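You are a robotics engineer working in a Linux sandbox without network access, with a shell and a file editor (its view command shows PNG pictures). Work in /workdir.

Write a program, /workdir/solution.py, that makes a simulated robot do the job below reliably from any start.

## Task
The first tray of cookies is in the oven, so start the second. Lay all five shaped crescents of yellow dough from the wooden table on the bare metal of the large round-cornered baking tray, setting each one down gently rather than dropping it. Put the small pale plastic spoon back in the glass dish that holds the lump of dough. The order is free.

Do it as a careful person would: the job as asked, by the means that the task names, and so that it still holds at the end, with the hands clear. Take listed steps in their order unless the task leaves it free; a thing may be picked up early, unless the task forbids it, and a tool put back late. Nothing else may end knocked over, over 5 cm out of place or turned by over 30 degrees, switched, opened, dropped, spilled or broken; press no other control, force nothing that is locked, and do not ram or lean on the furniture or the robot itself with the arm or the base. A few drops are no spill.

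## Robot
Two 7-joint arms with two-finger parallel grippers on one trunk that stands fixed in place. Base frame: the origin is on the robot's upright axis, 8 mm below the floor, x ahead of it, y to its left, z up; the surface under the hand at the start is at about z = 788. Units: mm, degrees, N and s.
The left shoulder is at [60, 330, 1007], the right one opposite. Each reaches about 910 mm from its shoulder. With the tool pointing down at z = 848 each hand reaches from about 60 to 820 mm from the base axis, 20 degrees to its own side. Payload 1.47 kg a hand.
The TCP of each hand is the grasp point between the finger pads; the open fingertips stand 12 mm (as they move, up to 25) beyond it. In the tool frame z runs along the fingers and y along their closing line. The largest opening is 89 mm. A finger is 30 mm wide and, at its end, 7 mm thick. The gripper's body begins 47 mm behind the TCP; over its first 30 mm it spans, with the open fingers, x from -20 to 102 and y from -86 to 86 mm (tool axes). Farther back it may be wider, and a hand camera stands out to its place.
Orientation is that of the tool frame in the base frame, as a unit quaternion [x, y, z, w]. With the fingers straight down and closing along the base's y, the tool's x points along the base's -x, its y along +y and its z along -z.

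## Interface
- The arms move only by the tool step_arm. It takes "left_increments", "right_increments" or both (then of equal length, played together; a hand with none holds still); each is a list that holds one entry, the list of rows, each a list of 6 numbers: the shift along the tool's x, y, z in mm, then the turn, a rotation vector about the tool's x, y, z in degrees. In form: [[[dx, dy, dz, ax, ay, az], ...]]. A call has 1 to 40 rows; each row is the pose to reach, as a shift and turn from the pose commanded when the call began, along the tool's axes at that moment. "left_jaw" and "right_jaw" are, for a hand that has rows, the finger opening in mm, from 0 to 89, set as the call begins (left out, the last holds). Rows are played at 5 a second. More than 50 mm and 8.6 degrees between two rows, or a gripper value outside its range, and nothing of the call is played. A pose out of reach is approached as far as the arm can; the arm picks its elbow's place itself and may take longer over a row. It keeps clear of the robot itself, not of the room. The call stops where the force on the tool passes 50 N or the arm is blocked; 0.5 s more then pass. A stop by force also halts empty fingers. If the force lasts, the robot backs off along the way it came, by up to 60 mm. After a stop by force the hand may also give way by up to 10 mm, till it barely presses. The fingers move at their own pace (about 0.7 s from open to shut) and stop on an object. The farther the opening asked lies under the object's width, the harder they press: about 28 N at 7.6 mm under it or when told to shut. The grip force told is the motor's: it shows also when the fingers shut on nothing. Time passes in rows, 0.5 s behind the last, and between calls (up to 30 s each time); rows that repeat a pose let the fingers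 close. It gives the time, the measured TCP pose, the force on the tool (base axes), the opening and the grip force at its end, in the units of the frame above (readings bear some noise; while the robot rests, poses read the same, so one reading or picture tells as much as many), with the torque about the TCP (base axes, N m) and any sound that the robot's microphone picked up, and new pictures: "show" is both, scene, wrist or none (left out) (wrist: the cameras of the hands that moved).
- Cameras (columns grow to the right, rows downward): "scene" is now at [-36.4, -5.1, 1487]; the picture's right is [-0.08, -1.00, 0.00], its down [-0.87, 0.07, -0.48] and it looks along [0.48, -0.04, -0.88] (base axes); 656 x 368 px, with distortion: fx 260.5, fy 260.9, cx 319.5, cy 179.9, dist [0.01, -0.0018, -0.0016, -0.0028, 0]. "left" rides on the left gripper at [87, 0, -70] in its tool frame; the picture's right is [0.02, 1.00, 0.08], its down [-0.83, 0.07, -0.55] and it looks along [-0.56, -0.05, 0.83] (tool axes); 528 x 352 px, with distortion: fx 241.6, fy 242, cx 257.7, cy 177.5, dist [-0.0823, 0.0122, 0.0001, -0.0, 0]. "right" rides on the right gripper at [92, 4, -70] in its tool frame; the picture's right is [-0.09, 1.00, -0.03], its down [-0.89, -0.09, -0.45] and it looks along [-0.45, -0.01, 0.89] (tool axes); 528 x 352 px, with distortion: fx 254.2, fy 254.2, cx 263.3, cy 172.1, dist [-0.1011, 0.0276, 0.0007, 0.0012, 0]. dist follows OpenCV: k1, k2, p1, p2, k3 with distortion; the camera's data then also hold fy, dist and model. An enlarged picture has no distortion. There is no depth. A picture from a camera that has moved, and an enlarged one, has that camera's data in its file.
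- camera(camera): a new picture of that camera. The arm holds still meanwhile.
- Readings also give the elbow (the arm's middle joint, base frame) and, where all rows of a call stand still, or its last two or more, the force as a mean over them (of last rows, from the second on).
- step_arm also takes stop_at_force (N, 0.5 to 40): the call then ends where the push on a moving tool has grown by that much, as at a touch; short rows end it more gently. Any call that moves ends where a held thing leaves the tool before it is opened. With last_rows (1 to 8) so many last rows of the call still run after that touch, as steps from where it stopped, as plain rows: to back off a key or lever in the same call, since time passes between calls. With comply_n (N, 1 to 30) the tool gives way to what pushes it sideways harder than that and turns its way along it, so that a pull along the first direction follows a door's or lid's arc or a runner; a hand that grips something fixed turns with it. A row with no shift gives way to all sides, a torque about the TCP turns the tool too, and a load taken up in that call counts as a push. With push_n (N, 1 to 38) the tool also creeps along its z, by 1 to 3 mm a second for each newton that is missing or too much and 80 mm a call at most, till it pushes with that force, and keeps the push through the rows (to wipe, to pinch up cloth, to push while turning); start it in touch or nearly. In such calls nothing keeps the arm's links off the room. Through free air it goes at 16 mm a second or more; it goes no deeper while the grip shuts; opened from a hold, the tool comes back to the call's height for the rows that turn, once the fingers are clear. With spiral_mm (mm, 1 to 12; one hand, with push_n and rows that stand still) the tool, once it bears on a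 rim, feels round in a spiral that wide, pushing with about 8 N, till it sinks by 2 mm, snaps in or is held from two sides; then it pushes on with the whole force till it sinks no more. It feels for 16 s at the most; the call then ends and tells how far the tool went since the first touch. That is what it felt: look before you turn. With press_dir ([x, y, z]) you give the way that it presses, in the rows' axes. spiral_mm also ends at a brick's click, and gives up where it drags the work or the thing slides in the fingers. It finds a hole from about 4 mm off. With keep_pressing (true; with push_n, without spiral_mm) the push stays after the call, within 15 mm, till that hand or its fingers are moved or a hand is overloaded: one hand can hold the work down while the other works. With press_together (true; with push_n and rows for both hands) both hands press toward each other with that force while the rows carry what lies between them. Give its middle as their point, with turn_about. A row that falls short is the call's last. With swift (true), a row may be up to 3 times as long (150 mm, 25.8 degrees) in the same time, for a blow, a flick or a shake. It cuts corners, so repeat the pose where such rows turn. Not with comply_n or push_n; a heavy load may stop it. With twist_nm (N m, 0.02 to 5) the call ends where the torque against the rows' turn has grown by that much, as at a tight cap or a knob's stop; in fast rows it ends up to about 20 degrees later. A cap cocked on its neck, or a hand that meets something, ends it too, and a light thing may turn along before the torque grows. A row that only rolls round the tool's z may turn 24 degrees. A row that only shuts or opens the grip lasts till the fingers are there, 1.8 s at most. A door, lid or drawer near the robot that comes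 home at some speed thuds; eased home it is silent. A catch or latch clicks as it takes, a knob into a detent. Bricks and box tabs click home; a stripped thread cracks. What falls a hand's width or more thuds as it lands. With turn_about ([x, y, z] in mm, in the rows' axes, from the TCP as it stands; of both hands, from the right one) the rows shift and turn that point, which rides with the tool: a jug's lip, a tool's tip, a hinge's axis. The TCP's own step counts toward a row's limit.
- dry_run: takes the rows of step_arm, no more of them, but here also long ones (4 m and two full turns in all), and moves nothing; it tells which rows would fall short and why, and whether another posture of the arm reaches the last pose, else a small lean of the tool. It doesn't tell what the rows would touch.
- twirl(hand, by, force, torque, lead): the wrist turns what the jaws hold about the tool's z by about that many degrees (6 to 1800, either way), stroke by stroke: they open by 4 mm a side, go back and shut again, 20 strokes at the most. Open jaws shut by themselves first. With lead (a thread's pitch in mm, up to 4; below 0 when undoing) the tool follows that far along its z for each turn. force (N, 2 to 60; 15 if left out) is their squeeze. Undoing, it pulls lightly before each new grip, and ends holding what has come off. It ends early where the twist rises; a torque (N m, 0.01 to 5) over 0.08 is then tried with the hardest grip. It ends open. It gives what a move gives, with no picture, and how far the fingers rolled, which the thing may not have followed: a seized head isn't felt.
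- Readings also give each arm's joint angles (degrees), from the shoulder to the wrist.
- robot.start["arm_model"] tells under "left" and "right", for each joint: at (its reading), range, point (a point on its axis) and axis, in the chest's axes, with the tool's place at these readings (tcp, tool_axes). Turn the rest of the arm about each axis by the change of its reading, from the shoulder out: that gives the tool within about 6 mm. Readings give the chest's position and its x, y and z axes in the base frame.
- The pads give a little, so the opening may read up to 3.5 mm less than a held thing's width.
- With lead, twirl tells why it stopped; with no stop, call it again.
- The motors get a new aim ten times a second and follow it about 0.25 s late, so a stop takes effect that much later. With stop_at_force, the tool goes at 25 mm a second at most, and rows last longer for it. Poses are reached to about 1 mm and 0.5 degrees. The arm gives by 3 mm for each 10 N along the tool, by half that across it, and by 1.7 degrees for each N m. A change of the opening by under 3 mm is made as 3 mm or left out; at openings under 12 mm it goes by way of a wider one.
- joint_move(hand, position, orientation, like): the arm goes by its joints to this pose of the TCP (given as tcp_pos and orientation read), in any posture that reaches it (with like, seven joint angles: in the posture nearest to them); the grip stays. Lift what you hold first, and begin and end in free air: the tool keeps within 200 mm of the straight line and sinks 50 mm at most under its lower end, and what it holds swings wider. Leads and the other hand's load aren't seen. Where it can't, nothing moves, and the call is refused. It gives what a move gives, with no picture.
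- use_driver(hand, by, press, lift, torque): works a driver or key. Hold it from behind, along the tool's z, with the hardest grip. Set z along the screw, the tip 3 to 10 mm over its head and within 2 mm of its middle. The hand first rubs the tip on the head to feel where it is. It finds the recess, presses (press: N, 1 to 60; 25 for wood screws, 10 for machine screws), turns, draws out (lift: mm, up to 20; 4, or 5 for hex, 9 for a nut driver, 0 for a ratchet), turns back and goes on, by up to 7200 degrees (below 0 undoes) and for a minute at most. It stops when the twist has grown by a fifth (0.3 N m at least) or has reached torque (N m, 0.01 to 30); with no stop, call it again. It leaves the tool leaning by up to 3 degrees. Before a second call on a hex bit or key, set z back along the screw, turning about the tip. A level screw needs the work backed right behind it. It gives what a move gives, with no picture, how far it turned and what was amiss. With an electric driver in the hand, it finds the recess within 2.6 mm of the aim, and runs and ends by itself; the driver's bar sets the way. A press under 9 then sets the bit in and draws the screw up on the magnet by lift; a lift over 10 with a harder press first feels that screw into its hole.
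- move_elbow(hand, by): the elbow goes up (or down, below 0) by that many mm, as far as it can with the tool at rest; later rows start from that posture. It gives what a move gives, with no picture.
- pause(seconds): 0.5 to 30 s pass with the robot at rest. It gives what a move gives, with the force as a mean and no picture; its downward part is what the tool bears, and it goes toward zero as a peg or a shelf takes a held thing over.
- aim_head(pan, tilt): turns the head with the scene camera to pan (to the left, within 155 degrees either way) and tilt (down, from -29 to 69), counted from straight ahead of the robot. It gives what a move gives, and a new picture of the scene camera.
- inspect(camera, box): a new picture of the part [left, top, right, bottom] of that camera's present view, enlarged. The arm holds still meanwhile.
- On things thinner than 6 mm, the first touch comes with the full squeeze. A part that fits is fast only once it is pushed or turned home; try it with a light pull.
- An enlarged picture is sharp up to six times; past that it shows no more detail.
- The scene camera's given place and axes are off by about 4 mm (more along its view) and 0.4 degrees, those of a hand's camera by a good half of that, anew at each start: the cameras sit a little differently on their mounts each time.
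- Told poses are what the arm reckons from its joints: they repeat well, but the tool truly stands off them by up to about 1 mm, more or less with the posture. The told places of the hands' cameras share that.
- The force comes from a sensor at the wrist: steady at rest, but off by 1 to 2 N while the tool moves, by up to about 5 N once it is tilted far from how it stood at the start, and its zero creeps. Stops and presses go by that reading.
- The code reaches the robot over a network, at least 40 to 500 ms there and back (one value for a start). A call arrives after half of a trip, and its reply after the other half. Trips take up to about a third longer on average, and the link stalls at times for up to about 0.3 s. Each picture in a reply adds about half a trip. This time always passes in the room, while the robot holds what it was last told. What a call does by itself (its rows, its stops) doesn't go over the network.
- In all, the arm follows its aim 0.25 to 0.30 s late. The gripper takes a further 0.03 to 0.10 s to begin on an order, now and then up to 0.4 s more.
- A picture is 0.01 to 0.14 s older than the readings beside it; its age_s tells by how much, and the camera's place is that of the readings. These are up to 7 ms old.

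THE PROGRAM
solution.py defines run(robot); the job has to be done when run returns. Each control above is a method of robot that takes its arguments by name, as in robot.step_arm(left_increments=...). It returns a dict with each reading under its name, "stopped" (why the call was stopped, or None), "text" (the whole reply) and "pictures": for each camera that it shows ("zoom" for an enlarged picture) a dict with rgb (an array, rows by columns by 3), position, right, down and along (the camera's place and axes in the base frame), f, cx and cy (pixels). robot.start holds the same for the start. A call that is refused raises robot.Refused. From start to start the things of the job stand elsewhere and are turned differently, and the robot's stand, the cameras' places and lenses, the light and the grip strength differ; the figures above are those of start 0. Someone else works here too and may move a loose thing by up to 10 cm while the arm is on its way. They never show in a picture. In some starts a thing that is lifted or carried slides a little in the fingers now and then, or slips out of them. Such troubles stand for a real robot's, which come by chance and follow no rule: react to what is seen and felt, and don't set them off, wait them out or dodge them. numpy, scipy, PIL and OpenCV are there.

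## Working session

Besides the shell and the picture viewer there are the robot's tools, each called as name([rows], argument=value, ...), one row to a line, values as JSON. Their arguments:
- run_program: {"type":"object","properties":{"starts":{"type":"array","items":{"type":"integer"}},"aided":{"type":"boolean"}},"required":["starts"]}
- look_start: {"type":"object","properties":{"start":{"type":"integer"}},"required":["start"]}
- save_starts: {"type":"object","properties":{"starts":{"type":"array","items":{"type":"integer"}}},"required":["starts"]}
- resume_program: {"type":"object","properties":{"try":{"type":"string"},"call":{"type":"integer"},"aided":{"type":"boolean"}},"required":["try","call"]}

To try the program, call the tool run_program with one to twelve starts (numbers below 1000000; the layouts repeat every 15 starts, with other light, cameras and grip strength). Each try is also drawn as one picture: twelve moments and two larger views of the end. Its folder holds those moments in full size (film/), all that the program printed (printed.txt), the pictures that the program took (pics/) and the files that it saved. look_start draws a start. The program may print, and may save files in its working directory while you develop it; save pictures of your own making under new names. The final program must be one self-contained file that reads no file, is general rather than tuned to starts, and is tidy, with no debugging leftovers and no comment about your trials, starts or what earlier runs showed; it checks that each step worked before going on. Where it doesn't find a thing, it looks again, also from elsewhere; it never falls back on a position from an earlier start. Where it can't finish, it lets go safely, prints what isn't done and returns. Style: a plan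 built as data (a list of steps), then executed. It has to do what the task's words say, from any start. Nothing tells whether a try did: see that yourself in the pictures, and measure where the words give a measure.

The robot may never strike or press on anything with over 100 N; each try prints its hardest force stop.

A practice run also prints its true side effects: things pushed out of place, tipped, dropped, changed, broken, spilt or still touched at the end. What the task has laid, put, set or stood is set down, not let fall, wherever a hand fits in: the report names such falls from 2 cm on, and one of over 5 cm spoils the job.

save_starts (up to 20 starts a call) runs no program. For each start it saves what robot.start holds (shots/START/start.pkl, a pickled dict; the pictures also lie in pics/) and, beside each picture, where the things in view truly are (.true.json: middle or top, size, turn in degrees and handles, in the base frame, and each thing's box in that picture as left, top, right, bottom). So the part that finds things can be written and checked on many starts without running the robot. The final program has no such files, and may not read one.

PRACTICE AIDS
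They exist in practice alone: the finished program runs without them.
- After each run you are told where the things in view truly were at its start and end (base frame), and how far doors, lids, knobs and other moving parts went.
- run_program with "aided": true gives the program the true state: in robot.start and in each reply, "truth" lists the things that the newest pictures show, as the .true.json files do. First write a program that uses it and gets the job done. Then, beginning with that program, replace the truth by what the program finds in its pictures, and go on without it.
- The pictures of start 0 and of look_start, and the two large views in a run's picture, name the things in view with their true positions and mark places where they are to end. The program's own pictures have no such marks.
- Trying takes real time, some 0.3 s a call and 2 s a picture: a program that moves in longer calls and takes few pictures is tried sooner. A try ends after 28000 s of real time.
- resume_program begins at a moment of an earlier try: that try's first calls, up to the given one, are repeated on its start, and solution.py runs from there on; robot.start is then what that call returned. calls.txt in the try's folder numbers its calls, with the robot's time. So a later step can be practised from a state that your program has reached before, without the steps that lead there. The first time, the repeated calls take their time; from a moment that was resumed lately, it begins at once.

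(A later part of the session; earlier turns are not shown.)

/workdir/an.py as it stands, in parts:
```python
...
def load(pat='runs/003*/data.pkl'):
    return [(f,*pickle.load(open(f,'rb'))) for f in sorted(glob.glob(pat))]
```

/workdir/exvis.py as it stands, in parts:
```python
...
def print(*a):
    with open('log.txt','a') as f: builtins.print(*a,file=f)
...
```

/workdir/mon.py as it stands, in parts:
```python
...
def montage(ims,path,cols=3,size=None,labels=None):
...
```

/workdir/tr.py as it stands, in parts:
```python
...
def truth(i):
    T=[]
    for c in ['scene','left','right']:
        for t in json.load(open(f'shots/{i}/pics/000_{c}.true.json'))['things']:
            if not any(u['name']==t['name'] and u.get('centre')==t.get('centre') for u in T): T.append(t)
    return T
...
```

View /workdir/v/m0.png

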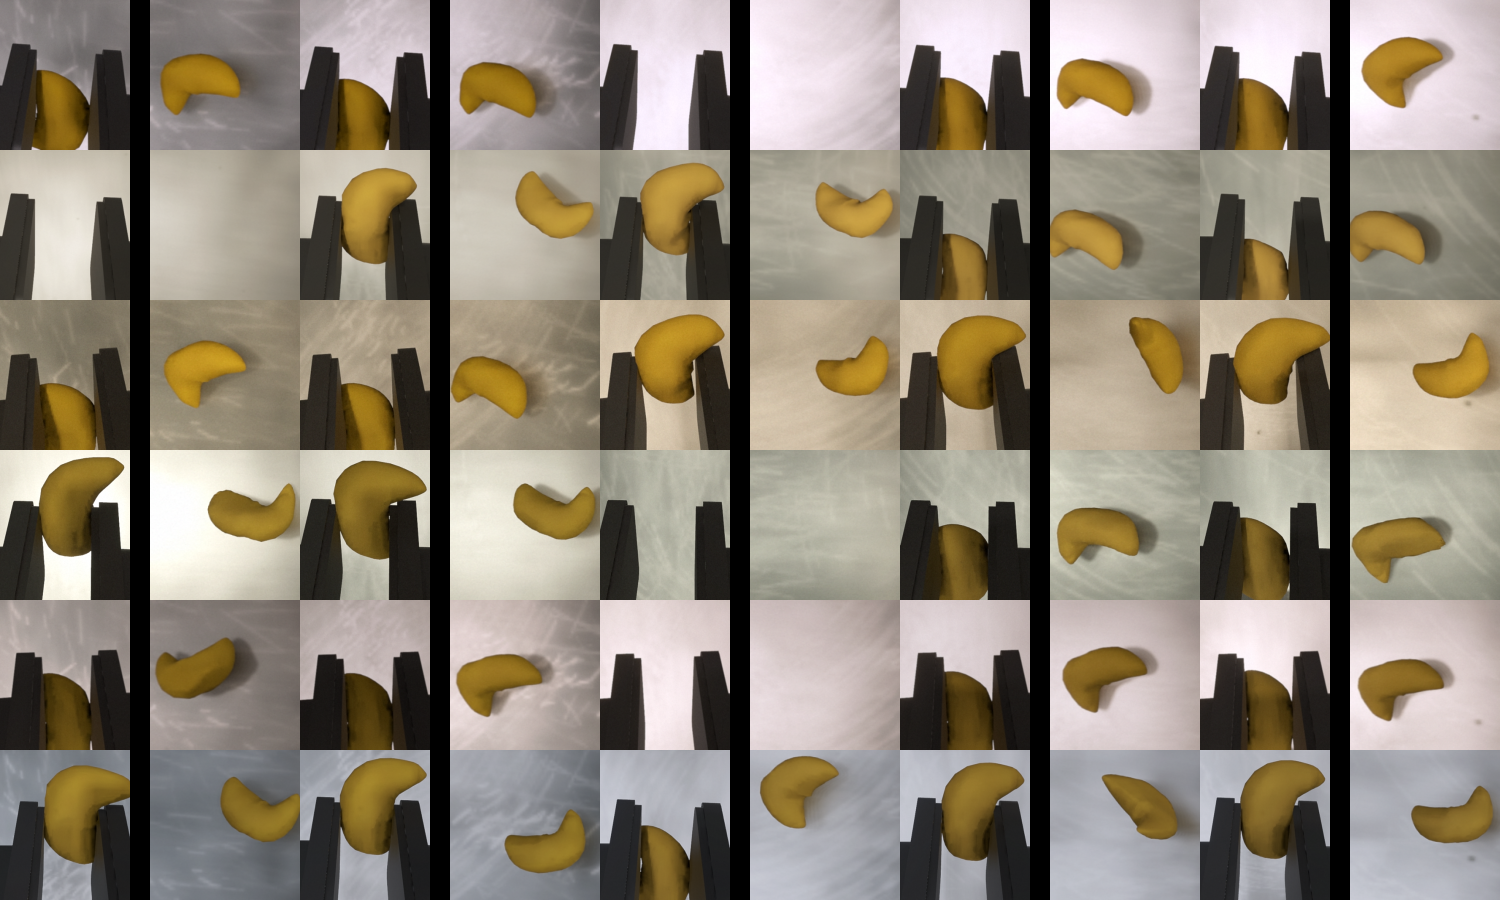

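```bash
cd /workdir && ls . src runs && cat src/a_head.py src/b_hand.py
```

```text
.:
an.py
cfg.py
ex1.py
ex2.py
ex3.py
ex4.py
ex5.py
ex6.py
exlib.py
exvis.py
mon.py
pics
runs
shots
show6.sh
solution.py
src
start0
tr.py
v

runs:
002_start0
003_start1
003_start12
003_start13
003_start18
003_start2
003_start4
003_start6
003_start9
006_start0
006_start1
006_start2
007_start0
007_start1
007_start2
007_start3
008_start0
009_start0
009_start1
009_start2
009_start3
009_start4
009_start5
010_start0
010_start1
010_start2
010_start3
010_start4
010_start5

src:
a_head.py
b_hand.py
"""Lay the five dough crescents on the baking tray and put the spoon back in the glass dish.

Things are found in pictures that are laid flat on the table's plane. The cue is how
yellow a place is: dough most, then wood, then glass over wood, and metal or plastic least.
Heights are found by touch. Units are mm, degrees and N, in the base frame.
"""
from dataclasses import dataclass

import cv2
import numpy as np
from scipy.spatial.transform import Rotation

# The robot.
SHOULDERS = {"left": np.array([60.0, 330.0, 1007.0]), "right": np.array([60.0, -330.0, 1007.0])}
STRETCH = 640.0         # shoulder to wrist, with the arm nearly straight
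WRIST_ASIDE = 76.0      # the wrist's distance from the tool's axis
WRIST_BEHIND = 273.0    # the wrist's distance behind the fingertips
TIP = 25.5              # the nearly shut fingertips stand this far beyond the TCP
WIDE_OPEN = 89.0
CAMERA_LEAN = 30.0      # with the fingers leaning ahead so far, the hand's camera looks down
TOUCH_FORCE = 3.5


class Trouble(Exception):
    """A step has not worked as it should."""


# ---------------------------------------------------------------- geometry

def unit(heading):
    return np.array([np.cos(np.radians(heading)), np.sin(np.radians(heading))])


def heading_of(vector):
    return float(np.degrees(np.arctan2(vector[1], vector[0])))


def axes(heading):
    """The columns are the directions along and across a heading."""
    return np.column_stack([unit(heading), unit(heading + 90)])


def at(xy, z):
    return np.array([xy[0], xy[1], z], float)


def distance(a, b):
    return float(np.hypot(a[0] - b[0], a[1] - b[1]))


def tool_axes(yaw, lean):
    """Fingers down with the camera toward yaw, then leant by the level vector lean."""
    leaning = Rotation.from_rotvec([lean[1], -lean[0], 0.0], degrees=True)
    return (leaning * Rotation.from_euler("xz", [180.0, yaw], degrees=True)).as_matrix()


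def project(picture, points):
    """The pixels at which points of the base frame appear."""
    rays = np.asarray(points, float) - picture["position"]
    depth = np.maximum(rays @ picture["along"], 1.0)
    x = np.clip(rays @ picture["right"] / depth, -2.0, 2.0)
    y = np.clip(rays @ picture["down"] / depth, -1.5, 1.5)
    k1, k2, p1, p2, k3 = picture.get("dist", np.zeros(5))
    r2 = x * x + y * y
    gain = 1 + r2 * (k1 + r2 * (k2 + r2 * k3))
    u = x * gain + 2 * p1 * x * y + p2 * (r2 + 2 * x * x)
    v = y * gain + 2 * p2 * x * y + p1 * (r2 + 2 * y * y)
    return np.stack([picture["f"] * u + picture["cx"],
                     picture.get("fy", picture["f"]) * v + picture["cy"]], axis=-1)


# ---------------------------------------------------------------- the hands

class Hand:
    """One arm with its camera. A pose is the fingertips' place, a yaw and a lean."""

    def __init__(self, robot, side):
        self.robot, self.side = robot, side
        self.shoulder = SHOULDERS[side]
        self.tcp, self.frame = self._measured(robot.start)
        self.lean = np.zeros(2)
        # The yaw is counted on from the side on which the last joint has room to turn.
        roll = robot.start[side + "_joint angles"][6] * robot.start["arm_model"][side]["axis"][6][2]
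        self.yaw = roll + (heading_of(self.frame[:, 0]) - roll + 180) % 360 - 180
        self.camera = self.frame.T @ (robot.start["pictures"][side]["position"] - self.tip)
        self.camera_error = np.zeros(3)
        self.reading = robot.start
        self.picture = None

    def _measured(self, reply):
        return (np.array(reply[self.side + "_tcp_pos"], float),
                Rotation.from_quat(reply[self.side + "_orientation"]).as_matrix())

    @property
    def tip(self):
        return self.tcp + TIP * self.frame[:, 2]

    @property
    def opening(self):
        return self.reading[self.side + "_width"]

    def lean_for(self, tip):
        """The least outward lean with which the fingertips reach a place."""
        out = np.asarray(tip) - self.shoulder
        for angle in np.arange(0.0, 30.0, 0.5):
            cos, sin = unit(angle)
            wrist = (np.hypot(out[0], out[1]) - WRIST_BEHIND * sin - WRIST_ASIDE * cos,
                     out[2] + WRIST_BEHIND * cos - WRIST_ASIDE * sin)
            if np.hypot(*wrist) <= STRETCH:
                return angle * unit(heading_of(out))
        raise Trouble(f"the {self.side} hand can't reach {np.round(tip)}")

    def yaw_along(self, heading, place):
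        """The one of the two yaws along a line that has the camera away from the shoulder."""
        outward = heading_of(np.asarray(place)[:2] - self.shoulder[:2])
        return outward + (heading - outward + 90) % 180 - 90

    def _rows(self, tip, yaw, lean, stride):
        turn = np.hypot(yaw - self.yaw, np.linalg.norm(lean - self.lean))
        count = int(np.clip(np.ceil(max(np.linalg.norm(tip - self.tip) / stride, turn / 7.5)), 1, 40))
        rows = []
        for part in np.arange(1, count + 1) / count:
            frame = tool_axes(self.yaw + part * (yaw - self.yaw), self.lean + part * (lean - self.lean))
            tcp = self.tip + part * (tip - self.tip) - TIP * frame[:, 2]
            turn = Rotation.from_matrix(self.frame.T @ frame).as_rotvec(degrees=True)
            rows.append([*(self.frame.T @ (tcp - self.tcp)).tolist(), *turn.tolist()])
        return rows

    def _play(self, rows, yaw, **options):
        """Play rows and keep track of the pose. Tells whether the last row was reached."""
        self.reading = self.robot.step_arm(**{self.side + "_increments": [rows]}, **options)
        self.picture = None
        aim = self.tcp + self.frame @ rows[-1][:3]
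        aim_frame = self.frame @ Rotation.from_rotvec(rows[-1][3:], degrees=True).as_matrix()
        tcp, frame = self._measured(self.reading)
        twist = Rotation.from_matrix(frame @ aim_frame.T).as_rotvec(degrees=True)
        reached = not self.reading["stopped"] and np.linalg.norm(tcp - aim) < 5 and np.linalg.norm(twist) < 3
        # Readings scatter about the commanded pose, so they only nudge the reckoning.
        trust = 0.3 if reached else 1.0
        self.tcp = aim + trust * (tcp - aim)
        self.frame = Rotation.from_rotvec(trust * twist, degrees=True).as_matrix() @ aim_frame
        fingers = self.frame[:, 2]
        self.lean = np.degrees(np.arccos(min(1.0, -fingers[2]))) * unit(heading_of(fingers))
        self.yaw = yaw - heading_of(tool_axes(yaw, self.lean).T @ self.frame[:, 0])
        return reached

    def move(self, tip, yaw=None, lean=None, jaw=None, stride=40.0, **options):
        """Go straight to a pose; what is left out stays. Tells whether the hand got there."""
        yaw = self.yaw if yaw is None else yaw
        lean = self.lean if lean is None else np.asarray(lean, float)
        if jaw is not None:
            options[self.side + "_jaw"] = float(jaw)
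        return self._play(self._rows(np.asarray(tip, float), yaw, lean, stride), yaw, **options)

    def set_jaw(self, opening):
        self._play([[0.0] * 6], self.yaw, **{self.side + "_jaw": float(opening)})

    def feel_down(self, xy, lowest):
        """Sink slowly till something is touched. Gives the fingertips' height there, or None."""
        self.move(at(xy, lowest), stride=1.5, stop_at_force=TOUCH_FORCE)
        return self.tip[2] if self.reading["stopped"] else None

    def _corrected(self, picture):
        return {**picture, "position": picture["position"] - self.frame @ self.camera_error}

    def look(self):
        """The picture from where the hand stands."""
        if self.picture is None:
            self.picture = self._corrected(self.robot.camera(camera=self.side)["pictures"][self.side])
        return self.picture

    def look_at(self, point, radius):
        """An enlarged picture of the surroundings of a point."""
        whole = self.look()
        size = np.array(whole["rgb"].shape[1::-1])
        pixels = project(whole, [point + at(radius * unit(a), 0) for a in range(0, 360, 30)])
        low = np.clip(pixels.min(axis=0), 0, size - 24)
        high = np.clip(pixels.max(axis=0), low + 24, size)
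        reply = self.robot.inspect(camera=self.side, box=[int(v) for v in (*low, *high)])
        return self._corrected(reply["pictures"]["zoom"])

    def look_down(self, place):
        """Bring the camera to a place, looking down, and give its picture."""
        lean = np.array([CAMERA_LEAN, 0.0])
        self.move(place - tool_axes(0.0, lean) @ self.camera, 0.0, lean, WIDE_OPEN)
        return self.look()
```

```bash
cd /workdir && cat exvis.py ex6.py cfg.py show6.sh; cat ex5.py; cat an.py tr.py mon.py
```

```text
import builtins,pickle
def print(*a):
    with open('log.txt','a') as f: builtins.print(*a,file=f)
def ortho(p,c,z,half,res):
    a=np.arange(-half,half,res)
    X=np.stack([*np.meshgrid(c[0]+a,c[1]+a),np.full((len(a),len(a)),z)],-1)
    uv=project(p,X).astype(np.float32)
    return cv2.remap(p['rgb'].astype(np.float32),uv[...,0],uv[...,1],cv2.INTER_LINEAR),X[...,:2]
def outline(p,c,z):
    im,X=ortho(p,c,z,32,.25);im=cv2.GaussianBlur(im,(0,0),1.5)
    S=(im[...,1]-im[...,2])/(im[...,1]+8)
    hi=np.percentile(S,95);bg=max(np.percentile(S,65),hi*.4)
    m=cv2.morphologyEx((S>(hi+bg)/2).astype(np.uint8),cv2.MORPH_OPEN,np.ones((5,5)))
    n,l,st,_=cv2.connectedComponentsWithStats(m)
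    P=X[l==(1+np.argmax(st[1:,4]) if n>1 else 0)]
    a=np.arange(-90,90,2.);U=np.stack([-np.sin(np.radians(a)),np.cos(np.radians(a))]);w=np.ptp(P@U,axis=0)
    return P,a[np.argmin(w)],w.min(),w.max(),len(P)/16
from scipy.spatial import ConvexHull
def chord(P):
    H=P[ConvexHull(P).vertices];e=np.roll(H,-1,0)-H;k=np.argmax(np.hypot(*e.T));return heading_of(-e[k])
def run(robot):
    L=Hand(robot,'left');R=Hand(robot,'right')
    T=robot.start['truth']
    get=lambda n:[t for t in T if n in t['name']]
    tray=get('tray')[0]; z0=tray['foot_top_z'][0]
    key=min(LAY,key=lambda k:distance(LAY[k],tray['centre']))
    R.look_down(at([560,-450],z0+480));L.look_down(at([560,250],z0+450))
    D=[]
    def look(xy,yaw,z):
        L.move(at(xy,z0+55),yaw,L.lean_for(at(xy,z0+55)),55)
        p=L.look_at(at(xy,z0+6),40);D.append(ortho(p,xy,z,32,.25)[0])
        return outline(p,xy,z)
    c=np.array(get('crescent')[1]['centre'][:2])
    a,b=[look(c,y,z0+6)[0].mean(0) for y in(-90,90)];D.clear()
    L.camera_error=tool_axes(90,[0,0]).T@at((b-a)/2,0)
    def near():
        o=robot.camera(camera='left');C=[t for t in o['truth'] if 'cres' in t['name']]
        return min(C,key=lambda t:distance(t['centre'],L.tip)) if C else {'centre':[0,0,0],'top_z':0}
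    def held(): return np.round(L.frame.T@(near()['centre']-L.tip)).astype(int).tolist()
    for k,(c,cfg) in enumerate(zip(get('crescent'),CFG[key])):
        xy=c['centre'][:2];sq=cfg['sq']
        P,*_=look(xy,0,z0+6);D.pop();xy=P.mean(0);yaw=L.yaw_along(chord(P)+cfg['phi'],xy)
        P,_,w,l,A=look(xy,yaw,z0+6);D.pop();h=chord(P)+cfg['phi'];yaw+=(h-yaw+90)%180-90
        M=axes(h);Q=(P-P.mean(0))@M;s=cfg.get('s',0);Q=Q[abs(Q[:,0]-s)<15];g=np.ptp(Q[:,1]);xy=P.mean(0)+M@[s,(Q[:,1].min()+Q[:,1].max())/2]
        lean=L.lean_for(at(xy,z0+44))
        if 'side' in cfg: d=unit(yaw+cfg.get('dir',90));lean=cfg['side']*d*np.sign(d[0])
        L.move(at(xy,z0+25),yaw,lean,jaw=g+8,stride=15)
        z=L.feel_down(xy,z0-4)
        L.move(at(xy,z+cfg.get('up',.8)))
        if cfg.get('slow'):
            for j in (9.6,6.4,3.2):L.set_jaw(g-sq+j)
        L.set_jaw(g-sq);w1=L.opening
        L.move(at(xy,z0+44),stride=10);hh=[held()]
        X=np.array([tray['centre'][0]+100-70*k,tray['centre'][1]+60])
        L.move(at(X,z0+44),0,L.lean_for(at(X,z0+44)),stride=25);hh.append(held())
        for j in range(2): L.move(at(X,z0+22),stride=48);L.move(at(X,z0+60),stride=48)
        robot.pause(seconds=8);hh.append(held())
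        D.append(L.look_at(L.tip,30)['rgb'][:,110:-110])
        L.move(at(X,z0+12),stride=10)
        zz=L.feel_down(X,z0-3)
        L.move(at(X,zz+.8));a=near();L.set_jaw(g+10);b=near()
        L.move(at(X,zz+25),stride=4);e=near()
        P2,_,w2,l2,A2=look(X,0,z0+9)
        print(key,*cfg.values(),'g %.1f'%g,w1,'held',*hh,'%.1f %.1f -> %.1f %.1f'%(w,l,w2,l2),'rel',np.subtract(b['centre'],a['centre']),np.subtract(e['centre'],a['centre']),'h',e['top_z']-z0-3)
    pickle.dump(D,open('data.pkl','wb'))
LAY={0:(607,6),1:(613,21),2:(551,-17),3:(558,-9),4:(467,-20),5:(578,-32),7:(606,-12),10:(567,30),11:(575,-103),12:(600,-26),14:(618,-87)}
CFG={0:[dict(phi=18,sq=s,s=13) for s in(2,2.5,3,3.5,4)],1:[dict(phi=18,sq=4,s=s) for s in(10,11.5,15,16.5,18)],
2:[dict(phi=p,sq=4,s=13) for p in(8,13,23,28,33)],3:[dict(phi=18,sq=4,s=13,side=15,up=0)]*5,
4:[dict(phi=18,sq=4,s=13,side=15,dir=0,up=0.3)]*5,5:[dict(phi=18,sq=4,s=13,side=9,up=0)]*5}
cd /workdir; rm -f v/*; R=$(ls runs | tail -1 | cut -c1-3); cat runs/$R*/log.txt | sed 's/\.0,/,/g;s/\.0\]/]/g;s/, / /g;s/\. / /g;s/\.\]/]/g;s/  */ /g'; python - <<E
from an import *
ims=[]
for f in sorted(glob.glob('runs/$R*/data.pkl')): ims+=pickle.load(open(f,'rb'))
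montage(ims,'v/m0.png',10,(150,150))
E
def run(robot):
    L=Hand(robot,'left');R=Hand(robot,'right')
    T=robot.start['truth']
    get=lambda n:[t for t in T if n in t['name']]
    tray=get('tray')[0]; z0=tray['foot_top_z'][0]
    side={607:0,613:15,551:0,558:10}[int(tray['centre'][0])]
    R.look_down(at([560,-450],z0+480));L.look_down(at([560,250],z0+450))
    D=[]
    def look(xy,yaw,z):
        L.move(at(xy,z0+55),yaw,[0,0],55)
        p=L.look_at(at(xy,z0+6),40);D.append(ortho(p,xy,z,32,.25)[0])
        return outline(p,xy,z)
    c=np.array(get('crescent')[1]['centre'][:2])
    a,b,m=[look(c,y,z0+6)[0].mean(0) for y in(-90,90,0)];D.clear()
    L.camera_error=tool_axes(90,[0,0]).T@at((b-a)/2,0);print('cal',L.camera_error,(a+b)/2-c,tool_axes(0,[0,0]).T@at(m-(a+b)/2,0))
    if 1:
        for r in (710,720,750,790):
            tip=at(L.shoulder[:2]+r*unit(-10),z0);l=L.lean_for(tip)
            for k in (0,1.5,3):
                o=robot.dry_run(left_increments=[L._rows(tip,0,l-k*unit(-10),45)]);print(r,np.linalg.norm(l)-k,o['text'][-250:])
        print(list(o))
    def held():
        o=robot.camera(camera='left');return [np.round(L.frame.T@(t['centre']-L.tip),0).tolist() for t in o['truth'] if 'cres' in t['name'] and t['centre'][2]>z0+20]
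    for k,(c,sq) in enumerate(zip(get('crescent'),(4.5,5.5,5.5,7.5))):
        xy=c['centre'][:2]
        P,yaw,w,l,A=look(xy,0,z0+6);D.pop();xy=P.mean(0)
        P,_,w,l,A=look(xy,yaw,z0+6)
        M=axes(yaw);Q=P@M;g=np.ptp(Q[:,1]);xy=M@((Q.min(0)+Q.max(0))/2)
        d=unit(yaw+90);d=d*np.sign(d[0]);lean=side*d;s=np.sin(np.radians(side))
        L.move(at(xy,z0+25),lean=lean,jaw=g+8,stride=15)
        z=L.feel_down(xy,z0-4)
        L.move(at(xy,z+.8))
        if side:
            L.move(at(xy,z+.8-4*s),jaw=g);
        L.set_jaw(g-sq);w1=L.opening
        L.move(at(xy,z0+44),stride=10);h=[held()]
        X=[tray['centre'][0]+100-70*k,tray['centre'][1]+60]
        L.move(at(X,z0+44),90,[0,0],stride=25)
        R.move(at(X,z0+70)-[0,230,0],-90,[0,15])
        L.move(at(X,z0+12),stride=10)
        zz=L.feel_down(X,z0-3)
        L.move(at(X,zz+.8))
        def snap(): D.append(R.look_at(at(X,z0+10),28)['rgb'])
        snap();D.append(L.look_at(L.tip,24)['rgb'])
        L.set_jaw(w1+4);snap()
        L.set_jaw(w1+8);snap()
        L.set_jaw(w1+14);snap();D.append(L.look_at(L.tip,24)['rgb'])
        L.move(at(X,zz+16),stride=3);snap()
        L.move(at(X,zz+60),stride=10)
    L.look_down(at([560,250],z0+450))
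    E=[];R.look_down(at([560,-450],z0+480))
    o=robot.camera(camera='right');T=o['truth']+T
    s=get('spoon')[0];xy=np.array(s['centre'][:2]);dish=np.array(get('glass')[0]['centre'][:2]);lump=np.array(get('lump')[0]['centre'][:2])
    R.move(at(xy,z0+60),R.yaw_along(s['yaw'],xy),[0,0],30);R.move(at(xy,z0+10),stride=15)
    z=R.feel_down(xy,z0-4);R.move(at(xy,z+.8));R.set_jaw(4);print('spoon',z-z0,R.opening,R.reading['right_grasp_force'])
    R.move(at(xy,z0+58),stride=12);E.append(R.look());print(R.opening,R.reading['right_grasp_force'])
    u=heading_of(dish-lump);X=dish+45*unit(u)
    R.move(at(X,z0+58),R.yaw_along(u+90,X),R.lean_for(at(X,z0+58)),stride=25);E.append(R.look())
    z=R.feel_down(X,z0);print('touch',z-z0,R.opening,R.reading['right_wrist_force']);E.append(R.look())
    print([t for t in robot.camera(camera='right')['truth'] if 'spoon' in t['name']])
    R.set_jaw(20);R.move(at(X,z0+80),stride=10);E.append(R.look())
    R.look_down(at(dish-[30,0],z0+380));E.append(R.look_at(at(dish,z0+30),130))
    print([t for t in robot.camera(camera='right')['truth'] if 'spoon' in t['name'] or 'hand mixer' in t['name']])
    pickle.dump((D,E),open('data.pkl','wb'))
import pickle,glob,numpy as np,cv2
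from mon import *
from exlib import project
def ortho(p,c,z,half,res):
    hx,hy=(half,half) if np.isscalar(half) else half
    xs=c[0]-np.arange(-hx,hx,res);ys=c[1]-np.arange(-hy,hy,res)
    X=np.stack([*np.meshgrid(xs,ys,indexing='ij'),np.full((len(xs),len(ys)),z)],-1)
    uv=project(p,X).astype(np.float32)
    return cv2.remap(p['rgb'].astype(np.float32),uv[...,0],uv[...,1],cv2.INTER_LINEAR)
def load(pat='runs/003*/data.pkl'):
    return [(f,*pickle.load(open(f,'rb'))) for f in sorted(glob.glob(pat))]
import json,pickle,sys
def truth(i):
    T=[]
    for c in ['scene','left','right']:
        for t in json.load(open(f'shots/{i}/pics/000_{c}.true.json'))['things']:
            if not any(u['name']==t['name'] and u.get('centre')==t.get('centre') for u in T): T.append(t)
    return T
if __name__=='__main__':
  for i in range(20):
    s=pickle.load(open(f'shots/{i}/start.pkl','rb'))
    print(i,s['left_tcp_pos'],s['right_tcp_pos'],s['head pan, tilt'],s['chest position'])
    T=truth(i)
    print('   cres',[t['centre'] for t in T if t['name']=='dough crescent'])
    for t in T:
        if t['name'] not in('dough crescent','dough bit'): print('   ',t['name'],t.get('centre'),t.get('size'),t.get('yaw'),t.get('tilt'),t.get('foot_top_z',t.get('top_z')))
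import numpy as np, cv2
def montage(ims,path,cols=3,size=None,labels=None):
    if size is None: size=(max(i.shape[1] for i in ims),max(i.shape[0] for i in ims))
    w,h=size;rows=(len(ims)+cols-1)//cols
    M=np.zeros((rows*h,cols*w,3),np.uint8)
    for k,im in enumerate(ims):
        im=np.clip(np.nan_to_num(im),0,255).astype(np.uint8)
        if im.ndim==2: im=np.dstack([im]*3)
        s=min(w/im.shape[1],h/im.shape[0]); im=cv2.resize(im,(int(im.shape[1]*s),int(im.shape[0]*s)),interpolation=cv2.INTER_AREA if s<1 else cv2.INTER_LINEAR)
        if labels: cv2.putText(im,str(labels[k]),(3,13),0,0.45,(0,255,255),1)
        M[k//cols*h:k//cols*h+im.shape[0],k%cols*w:k%cols*w+im.shape[1]]=im
    cv2.imwrite(path,M[...,::-1])
```

View /workdir/start0/pics/000_scene.png

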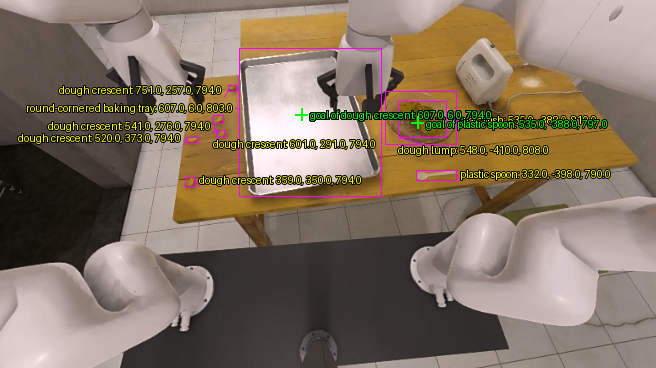

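```bash
cd /workdir && python - <<E
from an import *
for f,z0,D in load()[:1]:
    print(f,z0,[(t,c,p['rgb'].shape) for t,c,p,_ in D])
ims=[];lab=[]
for f,z0,D in load()[:2]:
    for t,c,p,_ in D:
        if t in('survey','head','tray','dish','spoon'): ims.append(p['rgb']);lab.append(t+' '+c)
montage(ims,'v/m0.png',4,(480,320),lab)
from tr import truth
for t in truth(0): print(t)
E
```

```text
runs/003_start1/data.pkl 779.0 [('survey', 'right', (352, 528, 3)), ('survey', 'left', (352, 528, 3)), ('head', 'scene', (368, 656, 3)), ('tray', 'left', (352, 528, 3)), ('strip', 'left', (352, 528, 3)), ('stripz', 'zoom', (354, 528, 3)), ('strip', 'left', (352, 528, 3)), ('stripz', 'zoom', (354, 528, 3)), ('strip', 'left', (352, 528, 3)), ('stripz', 'zoom', (354, 528, 3)), ('top', 'left', (352, 528, 3)), ('topz', 'zoom', (354, 528, 3)), ('hover', 'left', (352, 528, 3)), ('hoverz', 'zoom', (354, 528, 3)), ('top', 'left', (352, 528, 3)), ('topz', 'zoom', (354, 528, 3)), ('hover', 'left', (352, 528, 3)), ('hoverz', 'zoom', (354, 528, 3)), ('top', 'left', (352, 528, 3)), ('topz', 'zoom', (354, 528, 3)), ('hover', 'left', (352, 528, 3)), ('hoverz', 'zoom', (354, 528, 3)), ('top', 'left', (352, 528, 3)), ('topz', 'zoom', (354, 528, 3)), ('hover', 'left', (352, 528, 3)), ('hoverz', 'zoom', (354, 528, 3)), ('top', 'left', (352, 528, 3)), ('topz', 'zoom', (354, 528, 3)), ('hover', 'left', (352, 528, 3)), ('hoverz', 'zoom', (354, 528, 3)), ('dish', 'right', (352, 528, 3)), ('dishz', 'zoom', (354, 528, 3)), ('dish', 'right', (352, 528, 3)), ('dishz', 'zoom', (354, 528, 3)), ('spoon', 'right', (352, 528, 3)), ('spoonz', 'zoom', (354, 528, 3)), ('shover', 'right', (352, 528, 3))]
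{'name': 'dough crescent', 'centre': [520.0, 373.0, 794.0], 'corners': [[529.0, 388.0, 794.0], [517.0, 386.0, 792.0], [515.0, 362.0, 795.0], [521.0, 358.0, 795.0]], 'top_z': 801.0, 'box': [187, 137, 198, 143]}
{'name': 'round-cornered baking tray', 'centre': [607.0, 6.0, 803.0], 'size': [400.0, 600.0, 30.0], 'yaw': -84.0, 'tilt': 0, 'foot_top_z': [788.0, 818.0], 'box': [239, 48, 381, 196]}
{'name': 'dough crescent', 'centre': [541.0, 276.0, 794.0], 'corners': [[556.0, 274.0, 795.0], [528.0, 288.0, 794.0], [527.0, 276.0, 792.0], [551.0, 268.0, 795.0]], 'top_z': 801.0, 'box': [217, 130, 225, 137]}
{'name': 'dough crescent', 'centre': [751.0, 257.0, 794.0], 'corners': [[763.0, 247.0, 794.0], [748.0, 273.0, 794.0], [741.0, 262.0, 792.0], [750.0, 246.0, 793.0]], 'top_z': 801.0, 'box': [228, 85, 236, 91]}
{'name': 'dough crescent', 'centre': [601.0, 291.0, 794.0], 'corners': [[615.0, 284.0, 795.0], [594.0, 307.0, 794.0], [588.0, 295.0, 792.0], [609.0, 281.0, 795.0]], 'top_z': 801.0, 'box': [213, 115, 223, 123]}
{'name': 'dough crescent', 'centre': [359.0, 350.0, 794.0], 'corners': [[374.0, 346.0, 795.0], [348.0, 363.0, 794.0], [345.0, 351.0, 792.0], [368.0, 341.0, 795.0]], 'top_z': 801.0, 'box': [185, 177, 195, 187]}
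{'name': 'plastic spoon', 'centre': [332.0, -398.0, 790.0], 'size': [132.0, 27.0, 8.0], 'yaw': -85.0, 'tilt': 3, 'foot_top_z': [783.0, 797.0], 'box': [416, 170, 456, 180]}
{'name': 'glass dish', 'centre': [535.0, -388.0, 810.0], 'size': [229.0, 229.0, 43.0], 'yaw': -72.0, 'tilt': 0, 'foot_top_z': [788.0, 832.0], 'box': [385, 91, 456, 144]}
{'name': 'dough bit', 'centre': [506.0, -369.0, 798.0], 'corners': [[509.0, -360.0, 795.0], [505.0, -360.0, 795.0], [501.0, -376.0, 795.0], [508.0, -376.0, 798.0]], 'top_z': 803.0}
{'name': 'dough bit', 'centre': [540.0, -362.0, 797.0], 'corners': [[546.0, -361.0, 797.0], [535.0, -359.0, 795.0], [533.0, -362.0, 795.0], [544.0, -365.0, 797.0]], 'top_z': 801.0}
{'name': 'dough lump', 'centre': [548.0, -410.0, 808.0], 'corners': [[618.0, -390.0, 812.0], [581.0, -332.0, 807.0], [462.0, -428.0, 811.0], [541.0, -475.0, 816.0]], 'top_z': 829.0, 'box': [398, 101, 446, 137]}
```

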